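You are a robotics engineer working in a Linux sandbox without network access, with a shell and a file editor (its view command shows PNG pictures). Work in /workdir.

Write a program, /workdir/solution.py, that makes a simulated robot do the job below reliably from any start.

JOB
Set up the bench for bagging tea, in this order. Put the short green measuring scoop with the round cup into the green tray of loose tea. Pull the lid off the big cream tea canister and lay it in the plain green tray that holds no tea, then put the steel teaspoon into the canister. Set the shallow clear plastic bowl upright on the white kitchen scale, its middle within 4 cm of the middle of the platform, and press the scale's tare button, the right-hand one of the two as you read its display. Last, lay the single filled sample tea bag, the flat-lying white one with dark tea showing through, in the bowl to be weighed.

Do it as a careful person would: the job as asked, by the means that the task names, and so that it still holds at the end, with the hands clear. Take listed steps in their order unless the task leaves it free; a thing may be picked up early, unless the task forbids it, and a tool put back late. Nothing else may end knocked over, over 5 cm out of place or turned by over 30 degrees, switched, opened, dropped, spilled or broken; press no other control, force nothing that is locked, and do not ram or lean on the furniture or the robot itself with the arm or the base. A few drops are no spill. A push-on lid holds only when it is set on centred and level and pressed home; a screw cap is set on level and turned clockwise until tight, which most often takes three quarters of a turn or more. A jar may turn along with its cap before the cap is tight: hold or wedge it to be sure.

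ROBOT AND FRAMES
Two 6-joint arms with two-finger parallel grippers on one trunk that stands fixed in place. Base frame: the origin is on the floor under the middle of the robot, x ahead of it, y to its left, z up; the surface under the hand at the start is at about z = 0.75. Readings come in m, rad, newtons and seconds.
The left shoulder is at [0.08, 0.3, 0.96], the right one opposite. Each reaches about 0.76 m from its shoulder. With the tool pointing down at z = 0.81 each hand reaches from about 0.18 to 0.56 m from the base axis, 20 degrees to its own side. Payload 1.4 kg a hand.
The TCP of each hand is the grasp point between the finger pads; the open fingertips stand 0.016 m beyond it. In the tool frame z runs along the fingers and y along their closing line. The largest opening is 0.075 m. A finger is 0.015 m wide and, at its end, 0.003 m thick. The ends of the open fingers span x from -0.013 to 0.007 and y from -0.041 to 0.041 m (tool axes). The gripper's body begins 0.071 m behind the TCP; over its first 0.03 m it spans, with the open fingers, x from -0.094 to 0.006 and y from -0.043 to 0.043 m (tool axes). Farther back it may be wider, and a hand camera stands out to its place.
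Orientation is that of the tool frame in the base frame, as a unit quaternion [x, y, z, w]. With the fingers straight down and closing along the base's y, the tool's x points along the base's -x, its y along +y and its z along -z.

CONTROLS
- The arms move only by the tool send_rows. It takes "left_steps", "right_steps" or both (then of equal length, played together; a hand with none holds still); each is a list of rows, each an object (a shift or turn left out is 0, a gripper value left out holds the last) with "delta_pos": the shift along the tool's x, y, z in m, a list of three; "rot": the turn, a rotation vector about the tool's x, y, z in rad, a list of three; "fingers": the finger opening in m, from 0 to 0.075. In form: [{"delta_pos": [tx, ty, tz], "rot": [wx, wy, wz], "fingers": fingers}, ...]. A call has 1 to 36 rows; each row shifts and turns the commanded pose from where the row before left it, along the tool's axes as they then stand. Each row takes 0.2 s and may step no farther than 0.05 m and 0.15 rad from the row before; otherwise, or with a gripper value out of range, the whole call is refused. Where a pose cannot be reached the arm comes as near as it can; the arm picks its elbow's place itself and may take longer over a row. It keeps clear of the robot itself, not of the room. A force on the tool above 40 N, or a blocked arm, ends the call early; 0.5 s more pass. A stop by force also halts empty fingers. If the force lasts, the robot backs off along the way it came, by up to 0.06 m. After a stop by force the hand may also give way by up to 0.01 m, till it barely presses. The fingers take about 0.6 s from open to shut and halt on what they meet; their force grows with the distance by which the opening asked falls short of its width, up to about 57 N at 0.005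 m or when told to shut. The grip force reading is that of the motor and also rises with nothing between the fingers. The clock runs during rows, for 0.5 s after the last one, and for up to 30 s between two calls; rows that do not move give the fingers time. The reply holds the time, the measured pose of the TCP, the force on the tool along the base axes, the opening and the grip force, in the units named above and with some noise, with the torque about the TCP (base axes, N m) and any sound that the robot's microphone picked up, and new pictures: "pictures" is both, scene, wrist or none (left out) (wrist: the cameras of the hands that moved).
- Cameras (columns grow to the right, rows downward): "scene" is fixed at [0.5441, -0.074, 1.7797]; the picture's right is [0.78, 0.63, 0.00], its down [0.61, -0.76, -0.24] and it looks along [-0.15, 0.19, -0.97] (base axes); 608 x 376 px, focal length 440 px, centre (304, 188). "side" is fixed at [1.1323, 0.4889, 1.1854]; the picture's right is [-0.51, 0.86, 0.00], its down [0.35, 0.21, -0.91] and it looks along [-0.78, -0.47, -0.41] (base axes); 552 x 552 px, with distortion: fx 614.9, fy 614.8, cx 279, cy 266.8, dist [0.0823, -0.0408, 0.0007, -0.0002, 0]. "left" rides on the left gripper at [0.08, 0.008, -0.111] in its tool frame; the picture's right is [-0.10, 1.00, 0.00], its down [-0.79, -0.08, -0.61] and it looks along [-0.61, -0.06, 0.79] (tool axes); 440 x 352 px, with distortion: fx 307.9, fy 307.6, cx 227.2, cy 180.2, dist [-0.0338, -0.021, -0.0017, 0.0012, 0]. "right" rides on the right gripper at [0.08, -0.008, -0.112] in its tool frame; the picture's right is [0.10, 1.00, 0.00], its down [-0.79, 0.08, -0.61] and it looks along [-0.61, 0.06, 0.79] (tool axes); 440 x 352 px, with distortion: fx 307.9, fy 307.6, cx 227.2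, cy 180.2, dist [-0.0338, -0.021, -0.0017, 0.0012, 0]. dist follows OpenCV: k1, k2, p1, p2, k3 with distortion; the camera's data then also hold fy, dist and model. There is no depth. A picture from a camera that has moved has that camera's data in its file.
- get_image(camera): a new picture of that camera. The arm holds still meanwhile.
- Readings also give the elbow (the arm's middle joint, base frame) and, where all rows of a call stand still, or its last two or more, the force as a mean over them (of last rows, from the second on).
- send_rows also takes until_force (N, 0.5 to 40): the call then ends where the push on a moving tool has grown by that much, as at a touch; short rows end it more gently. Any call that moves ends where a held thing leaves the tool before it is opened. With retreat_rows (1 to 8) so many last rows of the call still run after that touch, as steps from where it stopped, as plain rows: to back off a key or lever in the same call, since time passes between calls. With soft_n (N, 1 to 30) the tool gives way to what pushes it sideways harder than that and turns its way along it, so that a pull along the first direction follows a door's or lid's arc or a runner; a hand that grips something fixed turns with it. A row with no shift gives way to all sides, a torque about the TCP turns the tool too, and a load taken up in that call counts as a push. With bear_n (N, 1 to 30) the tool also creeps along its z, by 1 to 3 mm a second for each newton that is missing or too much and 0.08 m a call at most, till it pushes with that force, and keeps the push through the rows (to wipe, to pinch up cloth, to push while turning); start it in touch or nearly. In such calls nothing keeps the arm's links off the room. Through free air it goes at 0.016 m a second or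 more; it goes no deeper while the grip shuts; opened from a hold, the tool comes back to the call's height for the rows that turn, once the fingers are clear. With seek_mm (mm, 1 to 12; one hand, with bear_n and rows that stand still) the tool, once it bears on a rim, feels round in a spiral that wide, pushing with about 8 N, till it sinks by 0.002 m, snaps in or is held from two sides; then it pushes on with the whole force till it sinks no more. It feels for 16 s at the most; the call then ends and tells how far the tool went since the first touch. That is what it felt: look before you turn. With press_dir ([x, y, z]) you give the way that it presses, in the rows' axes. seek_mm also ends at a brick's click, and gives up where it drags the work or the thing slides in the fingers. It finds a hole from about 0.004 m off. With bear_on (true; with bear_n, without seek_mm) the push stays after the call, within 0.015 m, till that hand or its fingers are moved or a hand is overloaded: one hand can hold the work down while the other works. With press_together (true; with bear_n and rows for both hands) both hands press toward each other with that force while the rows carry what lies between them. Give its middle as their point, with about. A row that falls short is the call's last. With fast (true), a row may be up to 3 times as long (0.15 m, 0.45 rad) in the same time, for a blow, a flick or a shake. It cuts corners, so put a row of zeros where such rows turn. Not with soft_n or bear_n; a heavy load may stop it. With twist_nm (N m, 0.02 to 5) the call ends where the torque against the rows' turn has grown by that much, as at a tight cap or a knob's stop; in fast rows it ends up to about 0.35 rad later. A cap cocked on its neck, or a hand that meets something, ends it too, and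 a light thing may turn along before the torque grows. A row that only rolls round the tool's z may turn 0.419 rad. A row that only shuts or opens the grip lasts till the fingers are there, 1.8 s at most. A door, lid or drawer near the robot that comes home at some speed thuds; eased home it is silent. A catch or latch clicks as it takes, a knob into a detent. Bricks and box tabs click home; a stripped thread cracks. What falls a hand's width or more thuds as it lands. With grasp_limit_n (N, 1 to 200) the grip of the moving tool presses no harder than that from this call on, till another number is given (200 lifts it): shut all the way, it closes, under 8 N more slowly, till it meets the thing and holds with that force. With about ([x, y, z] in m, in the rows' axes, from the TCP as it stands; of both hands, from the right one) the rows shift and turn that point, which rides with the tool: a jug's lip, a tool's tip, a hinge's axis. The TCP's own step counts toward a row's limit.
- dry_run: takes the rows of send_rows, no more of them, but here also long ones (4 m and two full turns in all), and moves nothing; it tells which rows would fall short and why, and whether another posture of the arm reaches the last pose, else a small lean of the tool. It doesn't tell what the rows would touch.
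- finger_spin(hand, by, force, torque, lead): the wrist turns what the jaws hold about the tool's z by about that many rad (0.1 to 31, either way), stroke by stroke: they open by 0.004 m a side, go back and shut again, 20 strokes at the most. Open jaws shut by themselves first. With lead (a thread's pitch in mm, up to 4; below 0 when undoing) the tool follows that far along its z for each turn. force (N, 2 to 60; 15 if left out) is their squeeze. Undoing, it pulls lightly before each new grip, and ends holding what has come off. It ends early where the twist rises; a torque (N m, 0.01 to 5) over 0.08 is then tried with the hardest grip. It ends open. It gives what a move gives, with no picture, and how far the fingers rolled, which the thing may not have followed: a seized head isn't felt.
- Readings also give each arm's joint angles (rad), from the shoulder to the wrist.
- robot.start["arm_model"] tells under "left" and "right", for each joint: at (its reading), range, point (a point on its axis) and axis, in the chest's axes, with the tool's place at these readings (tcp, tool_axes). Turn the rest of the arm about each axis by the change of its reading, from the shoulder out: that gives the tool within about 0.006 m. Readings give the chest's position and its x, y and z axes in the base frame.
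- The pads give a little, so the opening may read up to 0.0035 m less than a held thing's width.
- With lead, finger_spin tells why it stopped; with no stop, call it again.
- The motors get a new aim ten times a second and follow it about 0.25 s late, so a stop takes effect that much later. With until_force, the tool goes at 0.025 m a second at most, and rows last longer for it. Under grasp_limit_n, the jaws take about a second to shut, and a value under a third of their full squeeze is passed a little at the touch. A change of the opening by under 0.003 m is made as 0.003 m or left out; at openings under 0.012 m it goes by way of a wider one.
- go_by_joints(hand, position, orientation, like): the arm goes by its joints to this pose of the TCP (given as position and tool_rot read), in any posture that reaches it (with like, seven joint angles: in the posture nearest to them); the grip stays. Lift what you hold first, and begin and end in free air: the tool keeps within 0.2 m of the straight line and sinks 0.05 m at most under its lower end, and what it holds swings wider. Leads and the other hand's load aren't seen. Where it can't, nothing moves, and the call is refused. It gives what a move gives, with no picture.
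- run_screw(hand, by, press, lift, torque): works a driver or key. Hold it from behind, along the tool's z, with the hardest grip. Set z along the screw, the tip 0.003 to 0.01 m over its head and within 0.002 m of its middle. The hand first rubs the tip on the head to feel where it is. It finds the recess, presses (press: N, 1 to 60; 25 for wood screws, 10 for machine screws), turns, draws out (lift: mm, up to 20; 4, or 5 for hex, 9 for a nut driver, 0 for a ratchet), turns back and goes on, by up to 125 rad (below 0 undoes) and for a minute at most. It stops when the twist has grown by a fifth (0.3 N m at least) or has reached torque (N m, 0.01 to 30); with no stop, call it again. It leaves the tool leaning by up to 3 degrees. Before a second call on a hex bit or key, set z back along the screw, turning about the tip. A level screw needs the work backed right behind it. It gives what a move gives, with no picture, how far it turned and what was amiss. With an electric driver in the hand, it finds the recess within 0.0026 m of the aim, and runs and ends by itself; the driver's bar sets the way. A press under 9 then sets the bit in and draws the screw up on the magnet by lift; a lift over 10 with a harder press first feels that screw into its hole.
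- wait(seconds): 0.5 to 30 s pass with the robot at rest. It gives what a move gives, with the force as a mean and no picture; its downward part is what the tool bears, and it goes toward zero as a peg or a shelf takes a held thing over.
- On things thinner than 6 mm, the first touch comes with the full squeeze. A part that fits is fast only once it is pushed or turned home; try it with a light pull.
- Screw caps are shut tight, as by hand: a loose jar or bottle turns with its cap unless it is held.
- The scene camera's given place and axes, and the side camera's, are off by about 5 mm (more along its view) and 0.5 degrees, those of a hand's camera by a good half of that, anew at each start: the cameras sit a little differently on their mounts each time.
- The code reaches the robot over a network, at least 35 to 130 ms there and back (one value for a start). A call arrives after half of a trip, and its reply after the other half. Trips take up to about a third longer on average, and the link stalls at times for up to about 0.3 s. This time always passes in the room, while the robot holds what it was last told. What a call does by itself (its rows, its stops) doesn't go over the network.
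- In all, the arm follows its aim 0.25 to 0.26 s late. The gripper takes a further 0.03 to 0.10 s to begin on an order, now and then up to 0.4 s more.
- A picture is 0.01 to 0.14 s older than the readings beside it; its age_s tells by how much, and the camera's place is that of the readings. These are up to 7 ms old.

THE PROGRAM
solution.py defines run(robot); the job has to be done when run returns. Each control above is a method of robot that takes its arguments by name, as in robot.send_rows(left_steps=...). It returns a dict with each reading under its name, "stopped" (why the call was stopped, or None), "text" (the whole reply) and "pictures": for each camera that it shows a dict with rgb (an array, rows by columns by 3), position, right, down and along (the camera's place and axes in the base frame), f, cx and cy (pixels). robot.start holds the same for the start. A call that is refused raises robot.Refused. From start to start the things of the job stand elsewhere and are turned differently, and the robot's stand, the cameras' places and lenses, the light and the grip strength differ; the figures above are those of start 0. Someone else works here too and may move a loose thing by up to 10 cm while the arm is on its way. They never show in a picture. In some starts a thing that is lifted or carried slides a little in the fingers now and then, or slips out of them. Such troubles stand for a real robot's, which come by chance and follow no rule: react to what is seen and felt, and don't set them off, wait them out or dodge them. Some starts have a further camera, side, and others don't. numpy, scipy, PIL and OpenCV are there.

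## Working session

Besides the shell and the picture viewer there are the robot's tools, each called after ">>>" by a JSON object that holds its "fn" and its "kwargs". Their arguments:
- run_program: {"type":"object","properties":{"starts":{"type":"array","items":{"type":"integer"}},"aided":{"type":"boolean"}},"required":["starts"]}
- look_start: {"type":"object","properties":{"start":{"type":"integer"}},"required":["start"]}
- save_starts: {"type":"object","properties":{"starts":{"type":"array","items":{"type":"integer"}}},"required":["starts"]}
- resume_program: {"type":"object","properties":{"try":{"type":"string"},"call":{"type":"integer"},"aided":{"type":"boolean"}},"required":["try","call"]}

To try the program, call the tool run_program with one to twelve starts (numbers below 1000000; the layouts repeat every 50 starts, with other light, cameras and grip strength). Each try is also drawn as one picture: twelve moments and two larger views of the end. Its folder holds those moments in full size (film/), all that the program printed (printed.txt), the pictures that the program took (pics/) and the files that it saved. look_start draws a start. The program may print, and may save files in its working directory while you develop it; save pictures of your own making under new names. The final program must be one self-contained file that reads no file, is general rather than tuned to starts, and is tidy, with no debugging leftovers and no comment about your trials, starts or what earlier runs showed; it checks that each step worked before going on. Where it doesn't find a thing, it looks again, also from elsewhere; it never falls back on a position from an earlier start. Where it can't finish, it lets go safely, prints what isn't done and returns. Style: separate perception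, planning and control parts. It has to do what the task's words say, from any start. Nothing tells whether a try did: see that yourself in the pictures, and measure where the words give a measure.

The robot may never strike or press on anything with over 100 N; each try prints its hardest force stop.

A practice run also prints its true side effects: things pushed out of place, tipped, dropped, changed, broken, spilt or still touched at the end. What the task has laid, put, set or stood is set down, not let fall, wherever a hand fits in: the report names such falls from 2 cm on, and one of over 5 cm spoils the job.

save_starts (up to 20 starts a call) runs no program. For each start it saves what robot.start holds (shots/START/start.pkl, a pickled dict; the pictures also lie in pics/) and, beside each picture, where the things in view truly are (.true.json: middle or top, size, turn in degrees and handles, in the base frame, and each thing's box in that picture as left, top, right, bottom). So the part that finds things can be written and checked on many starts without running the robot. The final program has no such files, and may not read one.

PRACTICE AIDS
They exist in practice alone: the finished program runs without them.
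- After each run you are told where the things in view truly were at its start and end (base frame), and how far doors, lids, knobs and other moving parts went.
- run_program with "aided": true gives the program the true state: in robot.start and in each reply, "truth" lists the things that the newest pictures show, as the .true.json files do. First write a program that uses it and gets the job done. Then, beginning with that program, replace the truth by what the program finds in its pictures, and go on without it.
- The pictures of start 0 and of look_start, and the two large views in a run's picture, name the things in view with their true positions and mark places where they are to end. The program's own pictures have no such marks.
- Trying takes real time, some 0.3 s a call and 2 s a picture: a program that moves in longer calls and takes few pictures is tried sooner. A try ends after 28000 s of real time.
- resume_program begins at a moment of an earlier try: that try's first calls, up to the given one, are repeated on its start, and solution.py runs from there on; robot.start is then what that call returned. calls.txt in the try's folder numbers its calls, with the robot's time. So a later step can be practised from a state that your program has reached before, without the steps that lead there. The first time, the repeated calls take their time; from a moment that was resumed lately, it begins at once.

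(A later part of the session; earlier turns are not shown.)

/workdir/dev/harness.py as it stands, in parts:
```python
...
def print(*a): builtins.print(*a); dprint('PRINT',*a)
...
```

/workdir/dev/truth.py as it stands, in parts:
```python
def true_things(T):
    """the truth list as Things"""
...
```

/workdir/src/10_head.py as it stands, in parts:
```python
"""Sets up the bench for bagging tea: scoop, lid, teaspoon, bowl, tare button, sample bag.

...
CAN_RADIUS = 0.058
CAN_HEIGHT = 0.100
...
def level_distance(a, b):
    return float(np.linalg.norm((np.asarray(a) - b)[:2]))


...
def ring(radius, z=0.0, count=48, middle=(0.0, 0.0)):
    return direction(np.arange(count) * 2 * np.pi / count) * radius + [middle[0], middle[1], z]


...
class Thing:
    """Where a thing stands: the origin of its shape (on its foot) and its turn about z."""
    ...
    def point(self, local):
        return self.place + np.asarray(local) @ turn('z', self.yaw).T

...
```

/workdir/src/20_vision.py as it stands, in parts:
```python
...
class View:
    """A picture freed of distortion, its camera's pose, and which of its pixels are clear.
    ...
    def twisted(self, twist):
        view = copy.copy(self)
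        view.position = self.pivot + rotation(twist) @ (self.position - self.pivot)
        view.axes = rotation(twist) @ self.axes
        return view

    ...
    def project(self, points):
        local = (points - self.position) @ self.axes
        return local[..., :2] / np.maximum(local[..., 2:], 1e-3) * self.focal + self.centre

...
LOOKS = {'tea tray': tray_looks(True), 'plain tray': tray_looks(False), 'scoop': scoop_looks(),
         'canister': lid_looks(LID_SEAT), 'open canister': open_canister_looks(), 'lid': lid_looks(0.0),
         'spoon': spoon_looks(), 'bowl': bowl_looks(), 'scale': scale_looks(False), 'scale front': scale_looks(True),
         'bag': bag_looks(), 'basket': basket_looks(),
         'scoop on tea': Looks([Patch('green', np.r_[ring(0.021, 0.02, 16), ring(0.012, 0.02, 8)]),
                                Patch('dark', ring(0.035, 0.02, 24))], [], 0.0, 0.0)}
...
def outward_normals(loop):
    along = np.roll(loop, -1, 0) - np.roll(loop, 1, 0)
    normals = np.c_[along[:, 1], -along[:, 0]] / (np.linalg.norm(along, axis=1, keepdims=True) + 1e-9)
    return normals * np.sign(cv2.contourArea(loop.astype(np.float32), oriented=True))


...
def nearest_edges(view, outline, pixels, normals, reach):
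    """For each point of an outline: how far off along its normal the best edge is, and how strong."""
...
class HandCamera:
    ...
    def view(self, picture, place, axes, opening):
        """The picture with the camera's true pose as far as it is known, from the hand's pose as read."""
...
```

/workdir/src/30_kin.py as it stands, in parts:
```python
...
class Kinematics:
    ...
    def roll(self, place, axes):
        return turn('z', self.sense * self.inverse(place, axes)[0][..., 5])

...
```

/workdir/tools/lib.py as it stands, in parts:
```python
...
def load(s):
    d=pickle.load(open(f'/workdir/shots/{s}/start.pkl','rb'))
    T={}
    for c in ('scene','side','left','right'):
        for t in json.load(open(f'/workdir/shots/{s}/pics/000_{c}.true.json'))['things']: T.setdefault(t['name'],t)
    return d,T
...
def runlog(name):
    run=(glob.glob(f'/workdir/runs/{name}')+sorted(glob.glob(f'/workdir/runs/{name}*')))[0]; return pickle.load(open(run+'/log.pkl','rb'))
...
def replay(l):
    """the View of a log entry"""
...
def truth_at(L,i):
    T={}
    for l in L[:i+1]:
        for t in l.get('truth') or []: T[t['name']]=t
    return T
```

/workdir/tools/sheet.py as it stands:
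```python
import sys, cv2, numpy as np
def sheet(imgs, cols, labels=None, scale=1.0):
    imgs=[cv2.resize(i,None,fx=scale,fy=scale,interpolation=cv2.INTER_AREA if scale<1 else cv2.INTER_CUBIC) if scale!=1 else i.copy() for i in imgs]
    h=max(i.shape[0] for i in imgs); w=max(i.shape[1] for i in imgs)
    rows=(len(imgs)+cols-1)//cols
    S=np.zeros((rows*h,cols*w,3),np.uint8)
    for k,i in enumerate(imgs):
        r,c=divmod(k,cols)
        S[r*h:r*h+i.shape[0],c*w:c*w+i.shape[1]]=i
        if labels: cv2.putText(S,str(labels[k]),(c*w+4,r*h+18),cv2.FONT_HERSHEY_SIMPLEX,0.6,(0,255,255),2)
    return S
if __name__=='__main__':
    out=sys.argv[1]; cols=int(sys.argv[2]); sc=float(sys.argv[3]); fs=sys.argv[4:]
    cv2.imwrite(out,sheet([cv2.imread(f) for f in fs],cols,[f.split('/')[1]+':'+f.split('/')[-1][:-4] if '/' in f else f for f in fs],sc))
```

```bash
cd /workdir && for f in runs/008_* runs/009_* runs/010_* runs/014_*; do echo "== $f"; grep -E -B1 "  at spoon" $f/out.txt | grep steps | cut -c1-200;  grep -E "hold spoon|shut spoon" $f/out.txt | cut -c1-190; done
```

```text
== runs/008_start0
[85|91s] hold spoon left -0.17 [ 364 -126  767] pit16 lat-12 roll-36 rm0.55
[95|106s] hold spoon left -0.17 [ 363 -126  768] pit16 lat-12 roll-36 rm0.55
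== runs/009_start0
[92|103s] hold spoon left -0.17 [ 363 -126  767] pit16 lat-12 roll-36 rm0.55
[105|114s]   shut spoon err [-3  0 10] deg [-0.5  0.3  0.1] lead [  0   2 -11] f [ 3.5 -4.5  3.4] open 7.9 57.0 T[364 -69 757] yaw87 tilt4 z[749 766]
== runs/009_start1
[95|103s] hold spoon left -0.49 [ 416 -104  764] pit19 lat1 roll-55 rm0.44
[109|115s]   shut spoon err [ 2 -1  8] deg [-0.7 -0.9  0.1] lead [-3  2 -9] f [ 1.3 -2.5  1.7] open 0.0 38.7 T[435 -68 757] yaw77 tilt18 z[746 769]
[117|128s] hold spoon left -0.54 [ 425 -110  763] pit22 lat-3 roll-56 rm0.47
[124|136s] hold spoon left -0.54 [ 428 -106  763] pit22 lat-3 roll-56 rm0.46
[132|144s] hold spoon left -0.54 [ 427 -108  763] pit22 lat-3 roll-55 rm0.45
== runs/009_start3
[89|97s] hold spoon left -0.15 [ 306 -122  766] pit10 lat18 roll61 rm0.82
[103|109s]   shut spoon err [ 1 -4 15] deg [-1.4 -0.5 -0.1] lead [ -2   8 -11] f [ 1.7 -4.5  3.2] open 6.2 54.2 T[ 351 -105  757] yaw2 tilt14 z[747 768]
== runs/009_start5
[94|108s] hold spoon right -0.46 [ 416 -213  763] pit19 lat-24 roll-50 rm0.96
[106|118s]   shut spoon err [1 0 3] deg [ 0.7 -0.2  0.2] lead [-4  0 -6] f [-0.8 -1.   3.4] open 7.8 57.2 T[ 439 -160  757] yaw64 tilt1 z[750 764]
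== runs/010_start1
[125|128s]     steps z/press/f 19/0/2 14/-1/1 9/-2/1 5/-2/2 5/1/4 5/5/4 5/9/5 4/13/7
[110|115s] hold spoon left -0.57 [ 414 -103  765] pit19 lat1 roll-56 rm0.46
[126|129s]   shut spoon err [0 0 5] deg [ 0.   0.1 -0. ] lead [ 1  1 -8] f [-4.3  6.4  2.6] open 0.0 37.1 T[427 -67 757] yaw74 tilt0 z[750 764]
== runs/010_start2
[113|117s]     steps z/press/f 14/0/3 10/0/1 5/0/3 2/0/3 2/4/2 2/8/6 2/12/6
[100|106s] hold spoon left -0.29 [ 400 -100  765] pit19 lat24 roll49 rm0.53
[114|118s]   shut spoon err [ 2 -3  2] deg [-0.4 -0.3 -0.5] lead [ -3   5 -10] f [-1.8  2.1  2.5] open 7.2 52.7 T[ 449 -105  757] yaw-2 tilt4 z[749 765]
== runs/010_start3
[106|112s]     steps z/press/f 45/0/1 45/4/2 45/8/2 45/12/0
[94|102s] hold spoon left -0.29 [ 304 -123  765] pit13 lat27 roll63 rm0.99
[107|114s]   shut spoon err [-1  5 49] deg [-0.2  2.1 -1.4] lead [  2 -11 -59] f [-1.6  2.5 -1. ] open 0.0 40.9 T[ 350 -100  757] yaw0 tilt0 z[750 764]
== runs/010_start4
[116|122s]     steps z/press/f 12/0/2 11/3/3 11/6/4 10/10/6 10/13/7
[103|110s] hold spoon left -0.29 [ 355 -167  765] pit15 lat26 roll59 rm0.45
[117|123s]   shut spoon err [ 3 -3 12] deg [-0.6 -0.4 -0.1] lead [-3  6 -5] f [-2.8  4.2  2.4] open 6.1 53.9 T[ 400 -154  757] yaw0 tilt8 z[748 766]
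== runs/010_start6
[126|140s]     steps z/press/f 15/0/2 11/0/3 8/0/2 3/0/2 0/0/5 0/4/7 0/8/11 0/12/14
[111|125s] hold spoon right -0.45 [ 358 -165  765] pit3 lat-9 roll109 rm0.18
[127|141s]   shut spoon err [-2  1  0] deg [0.6 0.2 0. ] lead [ 1  0 -5] f [-0.5 -1.5  3.7] open 8.3 55.2 T[ 366 -115  757] yaw82 tilt6 z[748 766]
== runs/010_start7
[103|112s]     steps z/press/f 18/0/2 14/0/2 10/0/2 7/1/2 6/3/5 5/7/6 5/11/8
[89|100s] hold spoon left -0.29 [ 348 -117  765] pit16 lat26 roll56 rm0.89
[104|114s]   shut spoon err [ 1 -2  6] deg [-0.7 -0.4  0.1] lead [-4  4 -9] f [-0.9  1.7  2.5] open 7.3 60.3 T[ 400 -102  757] yaw1 tilt2 z[750 765]
== runs/010_start8
[120|135s]     steps z/press/f 14/0/2 10/0/1 6/0/2 3/1/2 2/4/4 2/8/7 2/12/9
[107|123s] hold spoon right -0.11 [389 -83 765] pit3 lat-4 roll-48 rm0.95
[121|136s]   shut spoon err [-6 -1  3] deg [-0.8  1.  -0.2] lead [ 3 -2 -7] f [1.3 1.4 3.6] open 7.8 59.1 T[ 383 -121  758] yaw-94 tilt0 z[750 765]
== runs/010_start9
[125|143s]     steps z/press/f 16/0/2 12/0/2 8/0/2 4/0/1 0/0/2 0/4/3 0/7/6 0/11/8
[112|131s] hold spoon right -0.11 [401 -83 766] pit4 lat-3 roll-43 rm0.86
[126|144s]   shut spoon err [-2  0  0] deg [ 0.4 -0.  -0.2] lead [ 0 -2 -8] f [-0.1  0.1  3.2] open 8.2 56.6 T[ 388 -127  757] yaw-104 tilt0 z[750 764]
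== runs/014_start1
[110|125s]     steps z/press/f 14/0/1 8/-1/2 6/0/3 6/3/5 6/7/5 6/11/6
[136|161s]     steps z/press/f 12/0/2 8/0/1 6/1/3 6/5/4 6/9/7 6/13/6
[161|198s]     steps z/press/f 17/0/2 12/0/2 10/0/2 9/3/6 8/7/8 8/11/10
[98|114s] hold spoon left -0.56 [416 -98 765] pit19 lat1 roll-56 rm0.49
[111|126s]   shut spoon err [ 2 -2  7] deg [-0.2 -0.1  0.1] lead [ -1   5 -11] f [-2.   1.9  2.6] open 0.0 36.6 T[437 -69 757] yaw73 tilt18 z[746 769]
[122|148s] hold spoon left -1.12 [ 425 -110  765] pit22 lat-4 roll-57 rm0.45
[137|162s]   shut spoon err [ 1 -1  7] deg [-0.2 -0.2  0.1] lead [ -3   3 -12] f [-0.8  1.8  2.2] open 0.0 38.3 T[440 -70 757] yaw79 tilt13 z[747 768]
[149|186s] hold spoon right -0.98 [ 429 -117  764] pit21 lat-29 roll-52 rm0.95
[162|199s]   shut spoon err [-2  1  9] deg [ 1.1 -0.4  0. ] lead [-2  0 -7] f [ 1.6 -1.5  3.6] open 6.8 50.3 T[445 -71 757] yaw80 tilt18 z[746 769]
== runs/014_start10
[109|126s]     steps z/press/f 13/0/1 8/-1/2 4/0/2 3/2/3 3/6/5 3/9/5 2/13/7
[95|113s] hold spoon left -0.25 [ 357 -106  766] pit14 lat21 roll55 rm0.71
[110|126s]   shut spoon err [ 1 -2  4] deg [-0.6 -0.  -0.3] lead [-3  3 -9] f [-2.1  3.7  3. ] open 7.0 49.9 T[ 400 -103  757] yaw0 tilt3 z[749 765]
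== runs/014_start11
[107|123s]     steps z/press/f 19/0/2 12/-3/1 8/-3/1 6/-1/2 5/2/3 5/6/4 5/9/6 5/13/7
[131|159s]     steps z/press/f 11/0/2 6/0/4 5/2/9 4/5/16 4/9/21 4/12/27
[94|111s] hold spoon left -0.35 [ 314 -147  768] pit12 lat-3 roll-54 rm0.46
[108|124s]   shut spoon err [0 0 6] deg [0.2 0.2 0.1] lead [  1   1 -11] f [-3.2  6.3  2.7] open 6.8 52.5 T[ 328 -114  757] yaw63 tilt0 z[750 764]
[121|148s] hold spoon right -0.54 [ 314 -165  763] pit23 lat-27 roll-47 rm0.44
[132|160s]   shut spoon err [ 2 -1  6] deg [ 0.5 -0.8 -0.5] lead [-3  1 -1] f [-0.2 -2.3  5.1] open 7.7 52.6 T[ 334 -113  757] yaw74 tilt20 z[745 769]
== runs/014_start12
[106|122s]     steps z/press/f 16/0/1 13/0/1 8/0/2 4/0/1 0/0/2 0/4/4 0/7/5 0/11/6
[92|110s] hold spoon left -0.34 [408 -95 763] pit22 lat28 roll49 rm0.52
[107|123s]   shut spoon err [0 0 1] deg [ 0.  -0.3 -0.1] lead [ -3   2 -10] f [-1.6  1.1  2.8] open 7.4 51.1 T[ 450 -101  757] yaw1 tilt0 z[750 764]
== runs/014_start13
[116|131s]     steps z/press/f 14/0/2 11/1/2 7/1/2 2/0/2 1/3/4 1/7/5 1/11/9
[144|165s]     steps z/press/f 23/0/2 19/0/1 15/0/2 10/-1/2 7/0/2 4/0/4 4/4/5 4/8/6 4/12/8
[169|198s]     steps z/press/f 14/0/1 10/0/2 6/0/2 3/1/2 2/4/6 2/8/8 2/12/11
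[100|117s] hold spoon right -0.52 [ 455 -161  766] pit7 lat7 roll102 rm0.25
[117|132s]   shut spoon err [5 2 6] deg [ 0.7 -1.4 -0. ] lead [ -7  -2 -11] f [-0.6 -0.1  2.6] open 1.4 50.9 T[ 455 -119  765] yaw104 tilt81 z[740 790]
[128|151s] hold spoon right -0.73 [ 454 -154  766] pit-1 lat25 roll92 rm0.42
[145|166s]   shut spoon err [-4 -2  4] deg [-0.  -0.3  0.2] lead [ 2  1 -8] f [-1.2 -0.1  3.7] open 1.4 50.9 T[ 440 -124  762] yaw103 tilt88 z[739 785]
[156|186s] hold spoon right -1.66 [ 454 -169  764] pit20 lat-17 roll-79 rm0.69
[170|199s]   shut spoon err [-2  0  1] deg [0.  0.2 0.3] lead [ 1  1 -5] f [-2.1 -0.7  2.3] open 7.3 51.3 T[ 449 -124  757] yaw94 tilt13 z[747 768]
== runs/014_start14
[108|126s]     steps z/press/f 19/0/1 14/-1/4 13/2/3 13/5/4 13/9/5 12/13/8
[136|167s]     steps z/press/f 16/0/1 12/0/2 9/0/1 4/0/2 4/3/5 3/7/8 3/10/12 3/14/15
[98|116s] hold spoon left -0.61 [ 356 -174  768] pit17 lat7 roll-37 rm0.40
[109|127s]   shut spoon err [ 2 -1 14] deg [-0.8 -1.3  0.3] lead [ -2   5 -11] f [ 1.4 -2.2  1.6] open 0.0 37.9 T[ 381 -125  757] yaw85 tilt18 z[746 769]
[121|148s] hold spoon right -0.74 [ 374 -181  764] pit9 lat-18 roll-62 rm0.89
[137|168s]   shut spoon err [-1  0  4] deg [ 0.3 -0.2 -0.2] lead [ 0 -2 -6] f [-1.2 -0.6  3. ] open 7.6 50.2 T[ 384 -125  757] yaw87 tilt18 z[745 769]
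== runs/014_start19
[118|130s]     steps z/press/f 16/0/1 11/0/2 9/0/2 5/0/1 2/1/3 2/5/5 2/9/5 1/13/6
[103|116s] hold spoon left -0.54 [ 404 -149  763] pit23 lat33 roll52 rm0.32
[119|131s]   shut spoon err [ 1 -2  2] deg [-0.4 -1.  -0.2] lead [ -3   6 -11] f [ 1.1 -2.2  1.5] open 7.3 54.7 T[ 450 -152  757] yaw1 tilt0 z[750 764]
== runs/014_start3
[106|123s]     steps z/press/f 22/0/2 16/-1/2 14/0/2 10/0/3 10/3/4 10/7/6 9/11/7
[91|110s] hold spoon left -0.66 [ 315 -122  766] pit5 lat9 roll58 rm0.56
[107|124s]   shut spoon err [ 0 -1 11] deg [-1.  -0.2  0.1] lead [ -2   4 -11] f [-1.4  2.   4. ] open 6.4 54.1 T[ 350 -101  757] yaw0 tilt1 z[750 764]
== runs/014_start5
[108|128s]     steps z/press/f 14/0/2 10/0/2 6/0/1 1/0/3 1/3/6 1/7/10 1/10/12 1/14/16
[94|114s] hold spoon right -0.55 [ 414 -215  763] pit19 lat-24 roll-51 rm0.95
[109|129s]   shut spoon err [2 1 2] deg [ 0.2 -0.3 -0.2] lead [-5 -2 -8] f [-0.3 -0.1  3.4] open 7.8 56.9 T[ 438 -160  757] yaw64 tilt0 z[750 765]
== runs/014_start6
[105|123s]     steps z/press/f 15/0/2 10/0/-0 7/0/2 4/1/3 3/4/4 3/8/8 2/11/14
[93|112s] hold spoon right -0.59 [ 361 -174  762] pit13 lat-33 roll-68 rm0.75
[106|124s]   shut spoon err [-1  1  3] deg [ 0.5  0.1 -0.2] lead [-1  0 -5] f [-2.  -1.3  3.5] open 7.8 54.7 T[ 368 -115  757] yaw83 tilt1 z[750 765]
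```

```bash
cd /workdir && for f in runs/010_* runs/014_*; do echo "$f $(grep -E "SOUND" $f/out.txt | grep -v click | sed 's/.*SOUND heard://' | tr '\n' ' ') | $(grep -E "lifted (canister|lid)" $f/out.txt | sed 's/.*lead/lead/' | cut -c1-100) | $(grep -c 'MOVED stock' $f/out.txt)"; done; ls runs/014_start1; sed -n 60,72p runs/014_start1/calls.txt | cut -c1-200
```

```text
runs/010_start1  pop  thud, thud  | lead [11  1 15] f [-1.1  0.5 -2.2] open 20.3 49.9 T[467 270 887] yaw-90 tilt1 z[865 909] | 5
runs/010_start2  pop  | lead [ 8 -1  9] f [ 2.6 -1.1 -2.2] open 20.0 52.0 T[442 212 888] yaw-80 tilt1 z[865 910] | 0
runs/010_start3  pop  | lead [ 3 -1  7] f [-1.9  0.2 -3.2] open 20.4 54.7 T[342 241 886] yaw88 tilt1 z[864 909] | 0
runs/010_start4  pop  | lead [14 -6 22] f [-3.  1. -3.] open 20.1 54.1 T[394 176 884] yaw24 tilt0 z[862 906] | 0
runs/010_start6  pop  | lead [4 0 9] f [ 4.  -1.3 -2.2] open 20.4 54.7 T[396 213 884] yaw99 tilt1 z[860 907] | 0
runs/010_start7  pop  | lead [ 3 -2  9] f [ 0.   0.6 -3. ] open 19.5 59.5 T[399 222 884] yaw-104 tilt1 z[861 908] | 0
runs/010_start8  pop  | lead [ 4 -1  9] f [ 3.5 -0.9 -1.8] open 20.0 58.7 T[417 222 884] yaw-90 tilt1 z[861 908] | 0
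runs/010_start9  pop  | lead [ 5 -1  9] f [ 5.1  0.7 -1.9] open 20.3 57.5 T[416 220 884] yaw-90 tilt1 z[862 907] | 0
runs/014_start1  pop  snap  pop  | lead [ 5  1 11] f [-4.3  1.1 -3.6] open 20.3 49.4 T[466 271 884] yaw-90 tilt1 z[861 907] | 0
runs/014_start10  pop  | lead [ 6  0 11] f [-2.  -0.7 -4. ] open 20.5 50.2 T[408 225 884] yaw95 tilt1 z[861 907] | 0
runs/014_start11  pop  | lead [ 5 -3  7] f [ 0.5 -0.7 -3.3] open 20.0 51.5 T[349 218 885] yaw171 tilt1 z[863 908] | 0
runs/014_start12  pop  | lead [ 7 -1 10] f [-0.9 -0.6 -3.2] open 20.3 50.8 T[439 214 887] yaw-169 tilt1 z[864 909] | 0
runs/014_start13  pop  | lead [ 5  0 10] f [-0.7 -0.3 -4.3] open 20.2 50.8 T[441 236 885] yaw-89 tilt1 z[861 908] | 0
runs/014_start14  pop  | lead [ 6 -1 10] f [-0.4 -0.1 -2.5] open 20.4 50.3 T[412 208 887] yaw97 tilt1 z[864 910] | 0
runs/014_start19  pop  | lead [ 4 -1  9] f [ 0.3 -0.5 -3.5] open 19.8 54.5 T[452 185 886] yaw-173 tilt1 z[863 908] | 0
runs/014_start3  pop  | lead [4 0 7] f [-0.3 -0.3 -3.5] open 20.2 54.2 T[342 241 885] yaw88 tilt0 z[863 907] | 0
runs/014_start5  pop  | lead [ 5 -1 10] f [-1.2  0.1 -3.2] open 19.5 56.9 T[464 159 885] yaw-179 tilt1 z[862 907] | 0
runs/014_start6  pop  | lead [ 3 -1  7] f [ 0.6 -0.2 -5. ] open 20.4 54.9 T[396 212 883] yaw99 tilt1 z[860 907] | 0
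calls.txt
film
film.png
log.pkl
out.txt
pics
printed.txt
solution.py
60 71.7 s send_rows
61 72.5 s send_rows
62 73.3 s send_rows
63 74.0 s send_rows
64 74.8 s send_rows
65 75.6 s send_rows
66 76.7 s send_rows
67 77.5 s send_rows
68 78.9 s send_rows
69 79.8 s send_rows
70 80.6 s send_rows
71 82.6 s send_rows
72 83.6 s send_rows
```

```bash
cd /workdir && cat tools/multi.py; grep -n "open canister" runs/014_start{3,5,6,10,12,19,13,14,1}/out.txt | grep see# | cut -c1-120
```

```text
"""multi.py RUNGLOB cols scale tag,tag : pictures with these tags over several runs"""
from lib import *
I=[];lab=[]
for run in sorted(sum((glob.glob(f'/workdir/runs/{g}*') for g in sys.argv[1].split(',')),[])):
    L=pickle.load(open(run+'/log.pkl','rb'))
    for w in sys.argv[4].split(','):
        w,_,o=w.partition('+')
        for i,l in enumerate(L):
            if w in l['tag'] and i+int(o or 0)<len(L):
                j=i+int(o or 0); I.append(L[j]['pic']['rgb'][:,:,::-1].copy()); lab.append(f"{run.split('start')[1]}#{j} {L[j]['tag']}")
cv2.imwrite('/workdir/view/a.png',sheet(I,int(sys.argv[2]),lab,float(sys.argv[3])))
runs/014_start3/out.txt:50:[87|101s]    see#14 S open canister q0.97 [360 258 749] yaw0 err [16 17 -1] 
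runs/014_start3/out.txt:51:[89|106s]    see#15 l open canister q1.14 [346 243 750] yaw0 err [2 2 0]  tw [-0.2 -0.1 -0.2]
runs/014_start3/out.txt:64:[130|151s]    see#20 l open canister q1.14 [346 242 750] yaw0 err [2 1 0]  tw [-0.2 -0.2 -0.1
runs/014_start5/out.txt:40:[90|105s]    see#14 S open canister q0.98 [472 151 746] yaw0 err [ 5 -7 -4] 
runs/014_start5/out.txt:41:[92|110s]    see#15 r open canister q1.16 [473 155 749] yaw0 err [ 6 -3 -1]  tw [ 1.6 -2.5  0
runs/014_start5/out.txt:54:[136|160s]    see#20 r open canister q1.16 [472 157 750] yaw0 err [ 5 -1  0]  tw [-0.3 -0.1 -
runs/014_start6/out.txt:40:[89|101s]    see#14 S open canister q0.99 [393 209 746] yaw0 err [-7 -2 -4] 
runs/014_start6/out.txt:41:[91|106s]    see#15 r open canister q1.15 [399 213 753] yaw-0 err [-1  2  3]  tw [-1.1  0.1 -
runs/014_start6/out.txt:54:[132|156s]    see#20 r open canister q1.13 [401 212 754] yaw-0 err [1 1 4]  tw [-0.2 -0.   0.
runs/014_start10/out.txt:41:[91|105s]    see#14 S open canister q0.97 [424 239 748] yaw0 err [12 15 -2] 
runs/014_start10/out.txt:42:[93|109s]    see#15 l open canister q1.17 [414 223 749] yaw-0 err [ 2 -1 -1]  tw [-0.3 -0.  
runs/014_start10/out.txt:55:[136|155s]    see#20 l open canister q1.14 [414 222 749] yaw-0 err [ 2 -2 -1]  tw [-0.2 -0.1
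runs/014_start12/out.txt:43:[88|102s]    see#14 S open canister q0.96 [449 217 748] yaw0 err [ 8  3 -2] 
runs/014_start12/out.txt:44:[90|107s]    see#15 l open canister q0.98 [442 216 747] yaw0 err [ 1  2 -3]  tw [ 0.1 -0.2  
runs/014_start12/out.txt:58:[129|152s]    see#20 l open canister q1.15 [442 215 745] yaw0 err [ 1  1 -5]  tw [ 0.2 -0.4 
runs/014_start19/out.txt:40:[99|109s]    see#14 S open canister q0.97 [460 188 750] yaw0 err [5 4 0] 
runs/014_start19/out.txt:41:[101|113s]    see#15 l open canister q1.19 [457 185 748] yaw0 err [ 2  1 -2]  tw [-0. -0.  0
runs/014_start19/out.txt:54:[143|159s]    see#20 l open canister q1.15 [457 185 748] yaw0 err [ 2  1 -2]  tw [ 0.  -0.1 
runs/014_start13/out.txt:43:[96|107s]    see#14 S open canister q0.98 [447 241 747] yaw0 err [ 1  6 -3] 
runs/014_start13/out.txt:44:[98|112s]    see#15 r open canister q1.17 [452 235 747] yaw0 err [ 6  0 -3]  tw [ 1.8 -1.5  
runs/014_start13/out.txt:54:[126|146s]    see#19 r open canister q1.18 [451 235 748] yaw0 err [ 5  0 -2]  tw [ 0.1  0.  
runs/014_start13/out.txt:64:[154|181s]    see#23 r open canister q1.18 [452 234 747] yaw0 err [ 6 -1 -3]  tw [ 0.1 -0.1 
runs/014_start13/out.txt:77:[191|228s]    see#28 r open canister q1.17 [453 233 748] yaw0 err [ 7 -2 -2]  tw [-0.  0.  0
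runs/014_start14/out.txt:47:[94|106s]    see#16 S open canister q0.90 [416 212 746] yaw0 err [ 2  5 -4] 
runs/014_start14/out.txt:48:[96|111s]    see#17 l open canister q1.07 [415 204 751] yaw-0 err [ 1 -3  1]  tw [-0.2 -0.1 
runs/014_start14/out.txt:58:[119|144s]    see#21 r open canister q1.18 [414 209 753] yaw-0 err [0 2 3]  tw [-2.4 -0.7 -0
runs/014_start14/out.txt:71:[158|193s]    see#26 r open canister q1.12 [414 208 756] yaw-0 err [0 1 6]  tw [-0.  -0.1  0
runs/014_start1/out.txt:42:[94|104s]    see#14 S open canister q0.96 [485 265 747] yaw0 err [16 -5 -3] 
runs/014_start1/out.txt:43:[96|108s]    see#15 l open canister q1.18 [470 269 747] yaw-0 err [ 1 -1 -3]  tw [ 0.  -0.1  
runs/014_start1/out.txt:53:[120|142s]    see#19 l open canister q1.18 [471 269 747] yaw-0 err [ 2 -1 -3]  tw [-0.1 -0.1 
runs/014_start1/out.txt:63:[147|180s]    see#23 r open canister q0.95 [461 277 763] yaw-0 err [-8  7 13]  tw [-5.3  0.4 
runs/014_start1/out.txt:77:[188|227s]    see#28 r open canister q1.09 [462 273 765] yaw-0 err [-7  3 15]  tw [-0.2  0.5 
```

```bash
cd /workdir && python3 tools/fits.py 5 0.85 014_start3:15,20 014_start5:20 014_start6:20 014_start10:20 014_start12:15,20 014_start19:20 014_start13:28 014_start14:26 014_start1:23,28 014_start11:31,32,36; cat tools/fits.py
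```

```text
"""fits.py cols scale RUN:idx,idx RUN:idx.. : draws the logged fits"""
from lib import *
I=[]; lab=[]; s=float(sys.argv[2])
for arg in sys.argv[3:]:
    run,ws=arg.split(':'); L=runlog(run); idx=[]
    for w in ws.split(','):
        if w[0].isdigit():
            a=w.split('-'); idx+=range(int(a[0]),min(int(a[-1])+1,len(L)))
        else: idx+=[i for i,l in enumerate(L) if w in l['tag']]
    for i in idx:
        l=L[i]; v=replay(l); S=l.get('sights',[])
        if S and l['cam']!='scene': v=v.twisted(S[-1][7])
        I.append(draw(v,[Thing(x[0],x[5],x[6]) for x in S],s)); lab.append(f"{run[4:]}#{i} {l['tag']}")
cv2.imwrite('/workdir/view/a.png',sheet(I,int(sys.argv[1]),lab,1))
```

View /workdir/view/a.png

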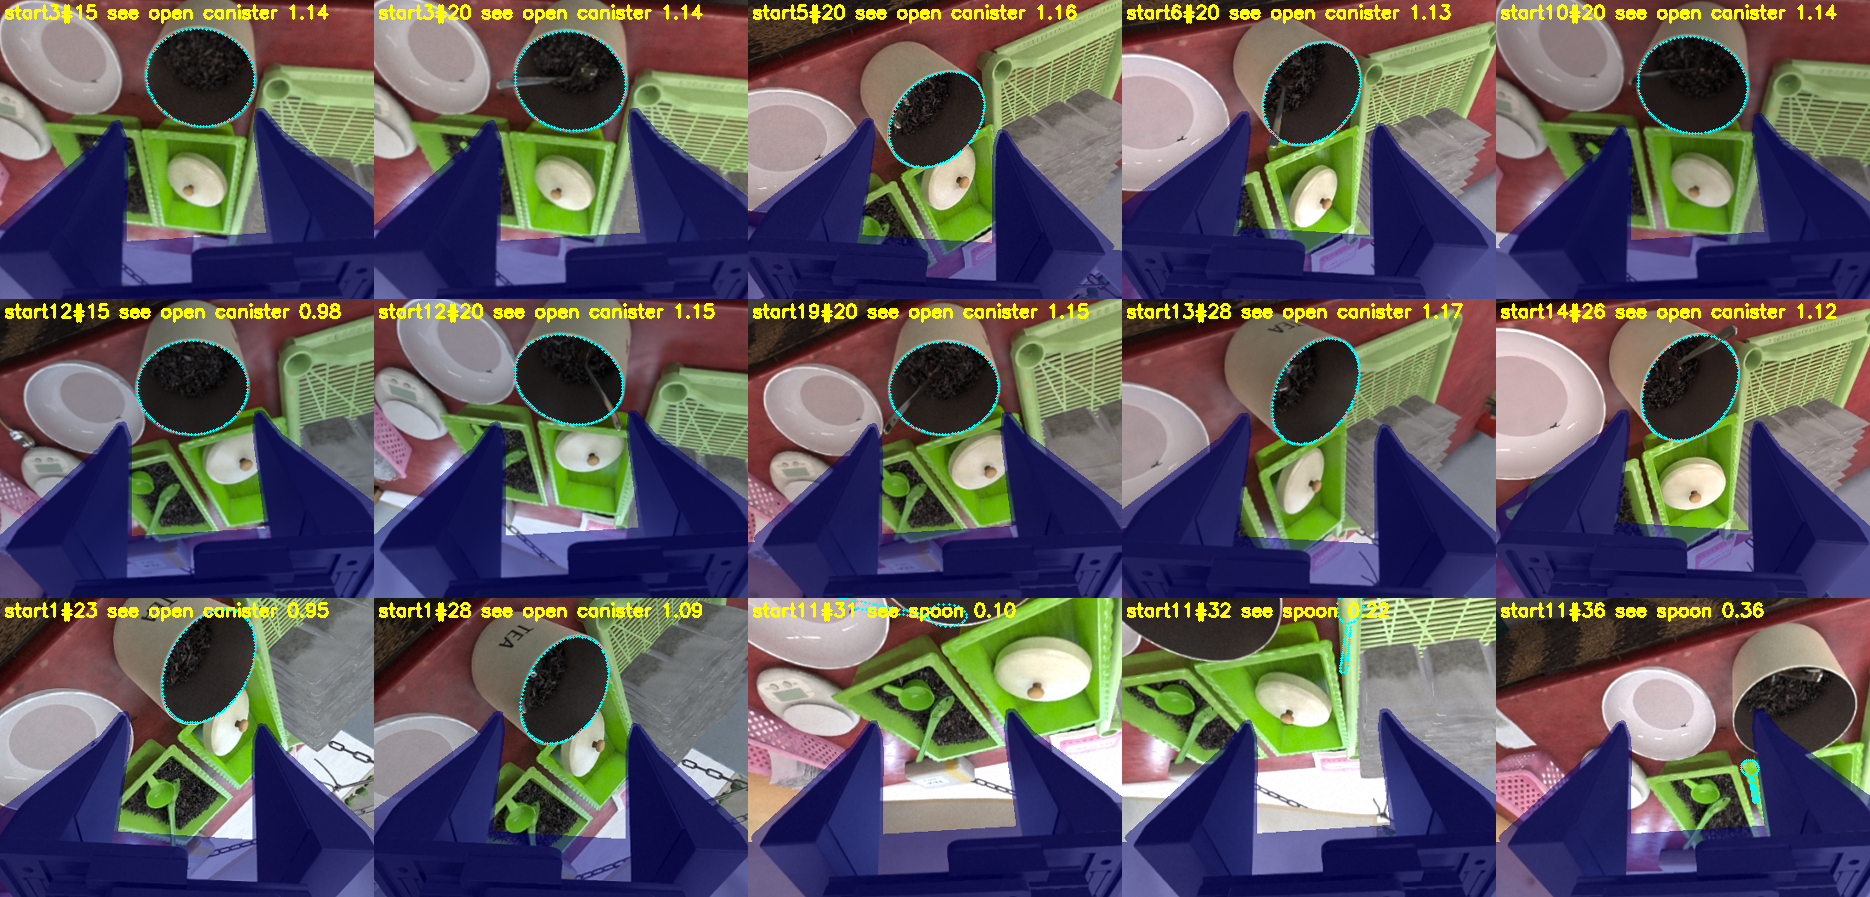

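```bash
cd /workdir && cat > tools/t_can.py <<'E'
from lib import *
I=[];lab=[]
for s in (1,3,5,6,10,11,12,13,14,19):
    L=runlog(f'014_start{s}')
    idx=[i for i,l in enumerate(L) if l['cam']=='scene']
    first=[i for i in idx if any(x[0]=='open canister' for x in L[i].get('sights',[]))][0]
    x=[x for x in L[first]['sights'] if x[0]=='open canister'][0]; t=Thing('open canister',x[5])
    over=[i for i,l in enumerate(L) if l['tag']=='spoon over'][-1]
    after=[i for i in idx if i>over][1]
    for i in (first,after):
        v=View(L[i]['pic']); c=v.project(t.point([0,0,0.1])).astype(int)
        im=v.rgb[max(c[1]-45,0):c[1]+45,c[0]-45:c[0]+45,::-1]; im=(255*(im/255.)**0.6).astype(np.uint8)
        I.append(cv2.resize(im,(270,270),interpolation=cv2.INTER_CUBIC)); lab.append(f'{s}#{i}')
cv2.imwrite('/workdir/view/a.png',sheet(I,6,lab,1))
E
python3 tools/t_can.py
```

```text
(no output)
```

View /workdir/view/a.png

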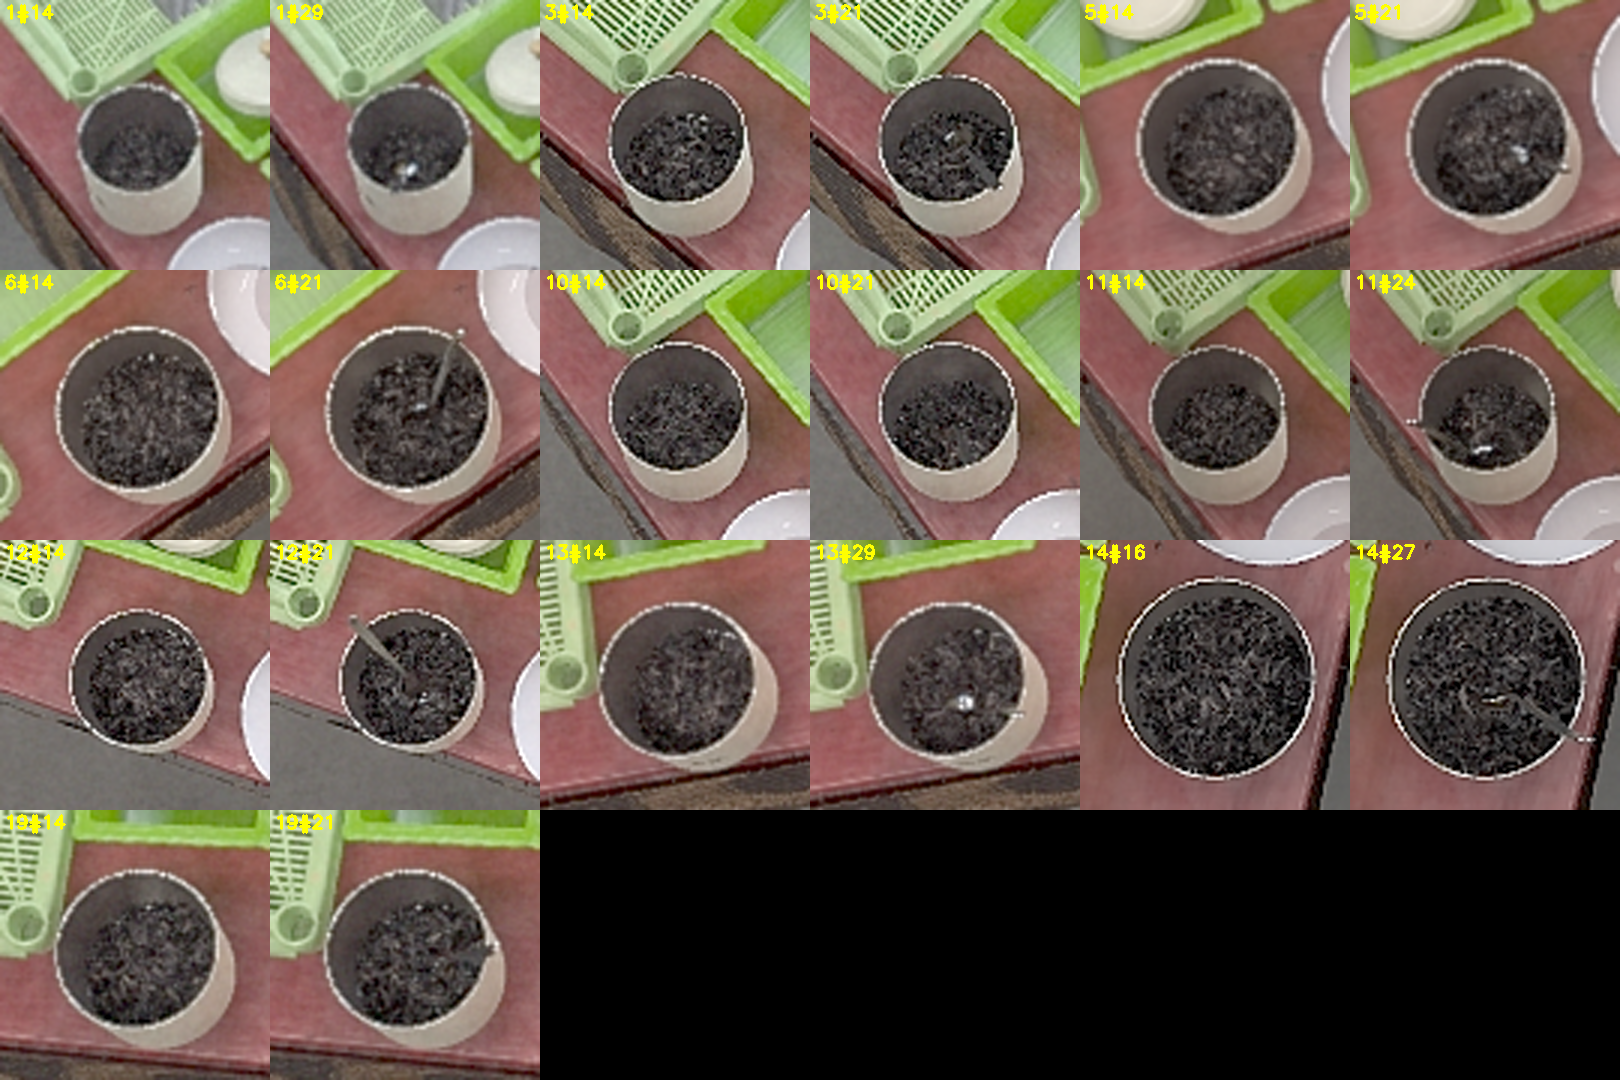

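```bash
cd /workdir && cat > tools/t_rim.py <<'E'
from lib import *
def rim_gap(view,can):
    pixels=view.project(can.point(ring(CAN_RADIUS-0.0015,CAN_HEIGHT,180)))
    _,strengths,seen=nearest_edges(view,LOOKS['open canister'].outlines[0],pixels,outward_normals(pixels),2.5)
    s=np.where(seen,strengths/np.median(strengths[seen]),1)
    w=np.maximum(s,np.roll(s,1))
    return w.min(),np.median(strengths[seen]),seen.mean(),w.argmin()*2
for run in sorted(glob.glob('/workdir/runs/01[04]_*')):
    L=pickle.load(open(run+'/log.pkl','rb'))
    for i,l in enumerate(L):
        for x in l.get('sights',[]):
            if x[0]=='open canister' and l['cam']!='scene' and x[8]>0.6:
                v=replay(l).twisted(x[7]); can=Thing(x[0],x[5],x[6]); T=truth_at(L,i+1); W=true_things(T)
                inside=level_distance(T['teaspoon']['centre'],can.place)<0.05
                ray=can.point([0,0,0.1])-v.position
                print(run[-11:],i,l['cam'][0],'IN ' if inside else '   ','%.2f med %.0f seen %.2f at %d'%rim_gap(v,can),'obl %.0f d %.2f'%(np.degrees(np.arccos(-ray[2]/np.linalg.norm(ray))),np.linalg.norm(ray)))
E
python3 tools/t_rim.py
```

```text
/010_start1 23 l     0.57 med 67 seen 1.00 at 300 obl 35 d 0.27
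/010_start1 27 l     0.63 med 70 seen 0.67 at 310 obl 53 d 0.20
/010_start2 21 l     0.56 med 82 seen 1.00 at 22 obl 34 d 0.28
/010_start2 27 l IN  0.03 med 75 seen 1.00 at 264 obl 35 d 0.28
/010_start3 19 l     0.45 med 68 seen 1.00 at 18 obl 30 d 0.28
/010_start4 19 l     0.33 med 79 seen 1.00 at 0 obl 36 d 0.28
/010_start4 25 l IN  0.09 med 86 seen 1.00 at 250 obl 38 d 0.28
/010_start6 23 r     0.53 med 90 seen 1.00 at 46 obl 39 d 0.28
/010_start6 29 r IN  0.04 med 87 seen 1.00 at 8 obl 40 d 0.28
/010_start7 19 l     0.47 med 68 seen 1.00 at 10 obl 31 d 0.29
/010_start7 25 l IN  0.01 med 64 seen 1.00 at 254 obl 33 d 0.28
/010_start8 23 r     0.48 med 90 seen 1.00 at 280 obl 38 d 0.28
/010_start8 29 r IN  0.02 med 94 seen 1.00 at 16 obl 41 d 0.28
/010_start9 25 r     0.62 med 84 seen 1.00 at 76 obl 37 d 0.29
/010_start9 31 r IN  0.07 med 87 seen 1.00 at 16 obl 40 d 0.28
/014_start1 15 l     0.53 med 67 seen 1.00 at 300 obl 34 d 0.28
/014_start1 19 l     0.51 med 63 seen 1.00 at 356 obl 33 d 0.28
/014_start1 23 r     0.64 med 103 seen 1.00 at 32 obl 47 d 0.27
/014_start1 28 r IN  0.14 med 91 seen 1.00 at 202 obl 47 d 0.27
014_start10 15 l     0.58 med 68 seen 1.00 at 322 obl 33 d 0.29
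014_start10 20 l IN  0.05 med 66 seen 1.00 at 262 obl 32 d 0.28
014_start11 15 l     0.58 med 105 seen 1.00 at 18 obl 32 d 0.28
014_start11 19 r     0.48 med 89 seen 1.00 at 42 obl 40 d 0.28
014_start12 15 l     0.56 med 72 seen 1.00 at 4 obl 35 d 0.28
014_start12 20 l IN  -0.01 med 78 seen 1.00 at 66 obl 41 d 0.28
014_start13 15 r     0.70 med 86 seen 1.00 at 136 obl 50 d 0.28
014_start13 19 r     0.66 med 84 seen 1.00 at 322 obl 48 d 0.28
014_start13 23 r     0.59 med 79 seen 1.00 at 68 obl 48 d 0.28
014_start13 28 r IN  0.70 med 81 seen 1.00 at 220 obl 48 d 0.27
014_start14 17 l     0.58 med 69 seen 1.00 at 284 obl 32 d 0.29
014_start14 21 r     0.41 med 100 seen 1.00 at 50 obl 39 d 0.33
014_start14 26 r IN  -0.01 med 108 seen 1.00 at 148 obl 40 d 0.28
014_start19 15 l     0.63 med 75 seen 1.00 at 282 obl 34 d 0.29
014_start19 20 l IN  0.01 med 83 seen 1.00 at 276 obl 35 d 0.28
/014_start3 15 l     0.59 med 67 seen 1.00 at 10 obl 31 d 0.29
/014_start3 20 l IN  0.06 med 65 seen 1.00 at 268 obl 32 d 0.28
/014_start5 15 r     0.47 med 105 seen 1.00 at 302 obl 41 d 0.29
/014_start5 20 r IN  0.43 med 102 seen 1.00 at 58 obl 43 d 0.28
/014_start6 15 r     0.43 med 87 seen 1.00 at 52 obl 39 d 0.28
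/014_start6 20 r IN  0.01 med 98 seen 1.00 at 302 obl 40 d 0.28
```

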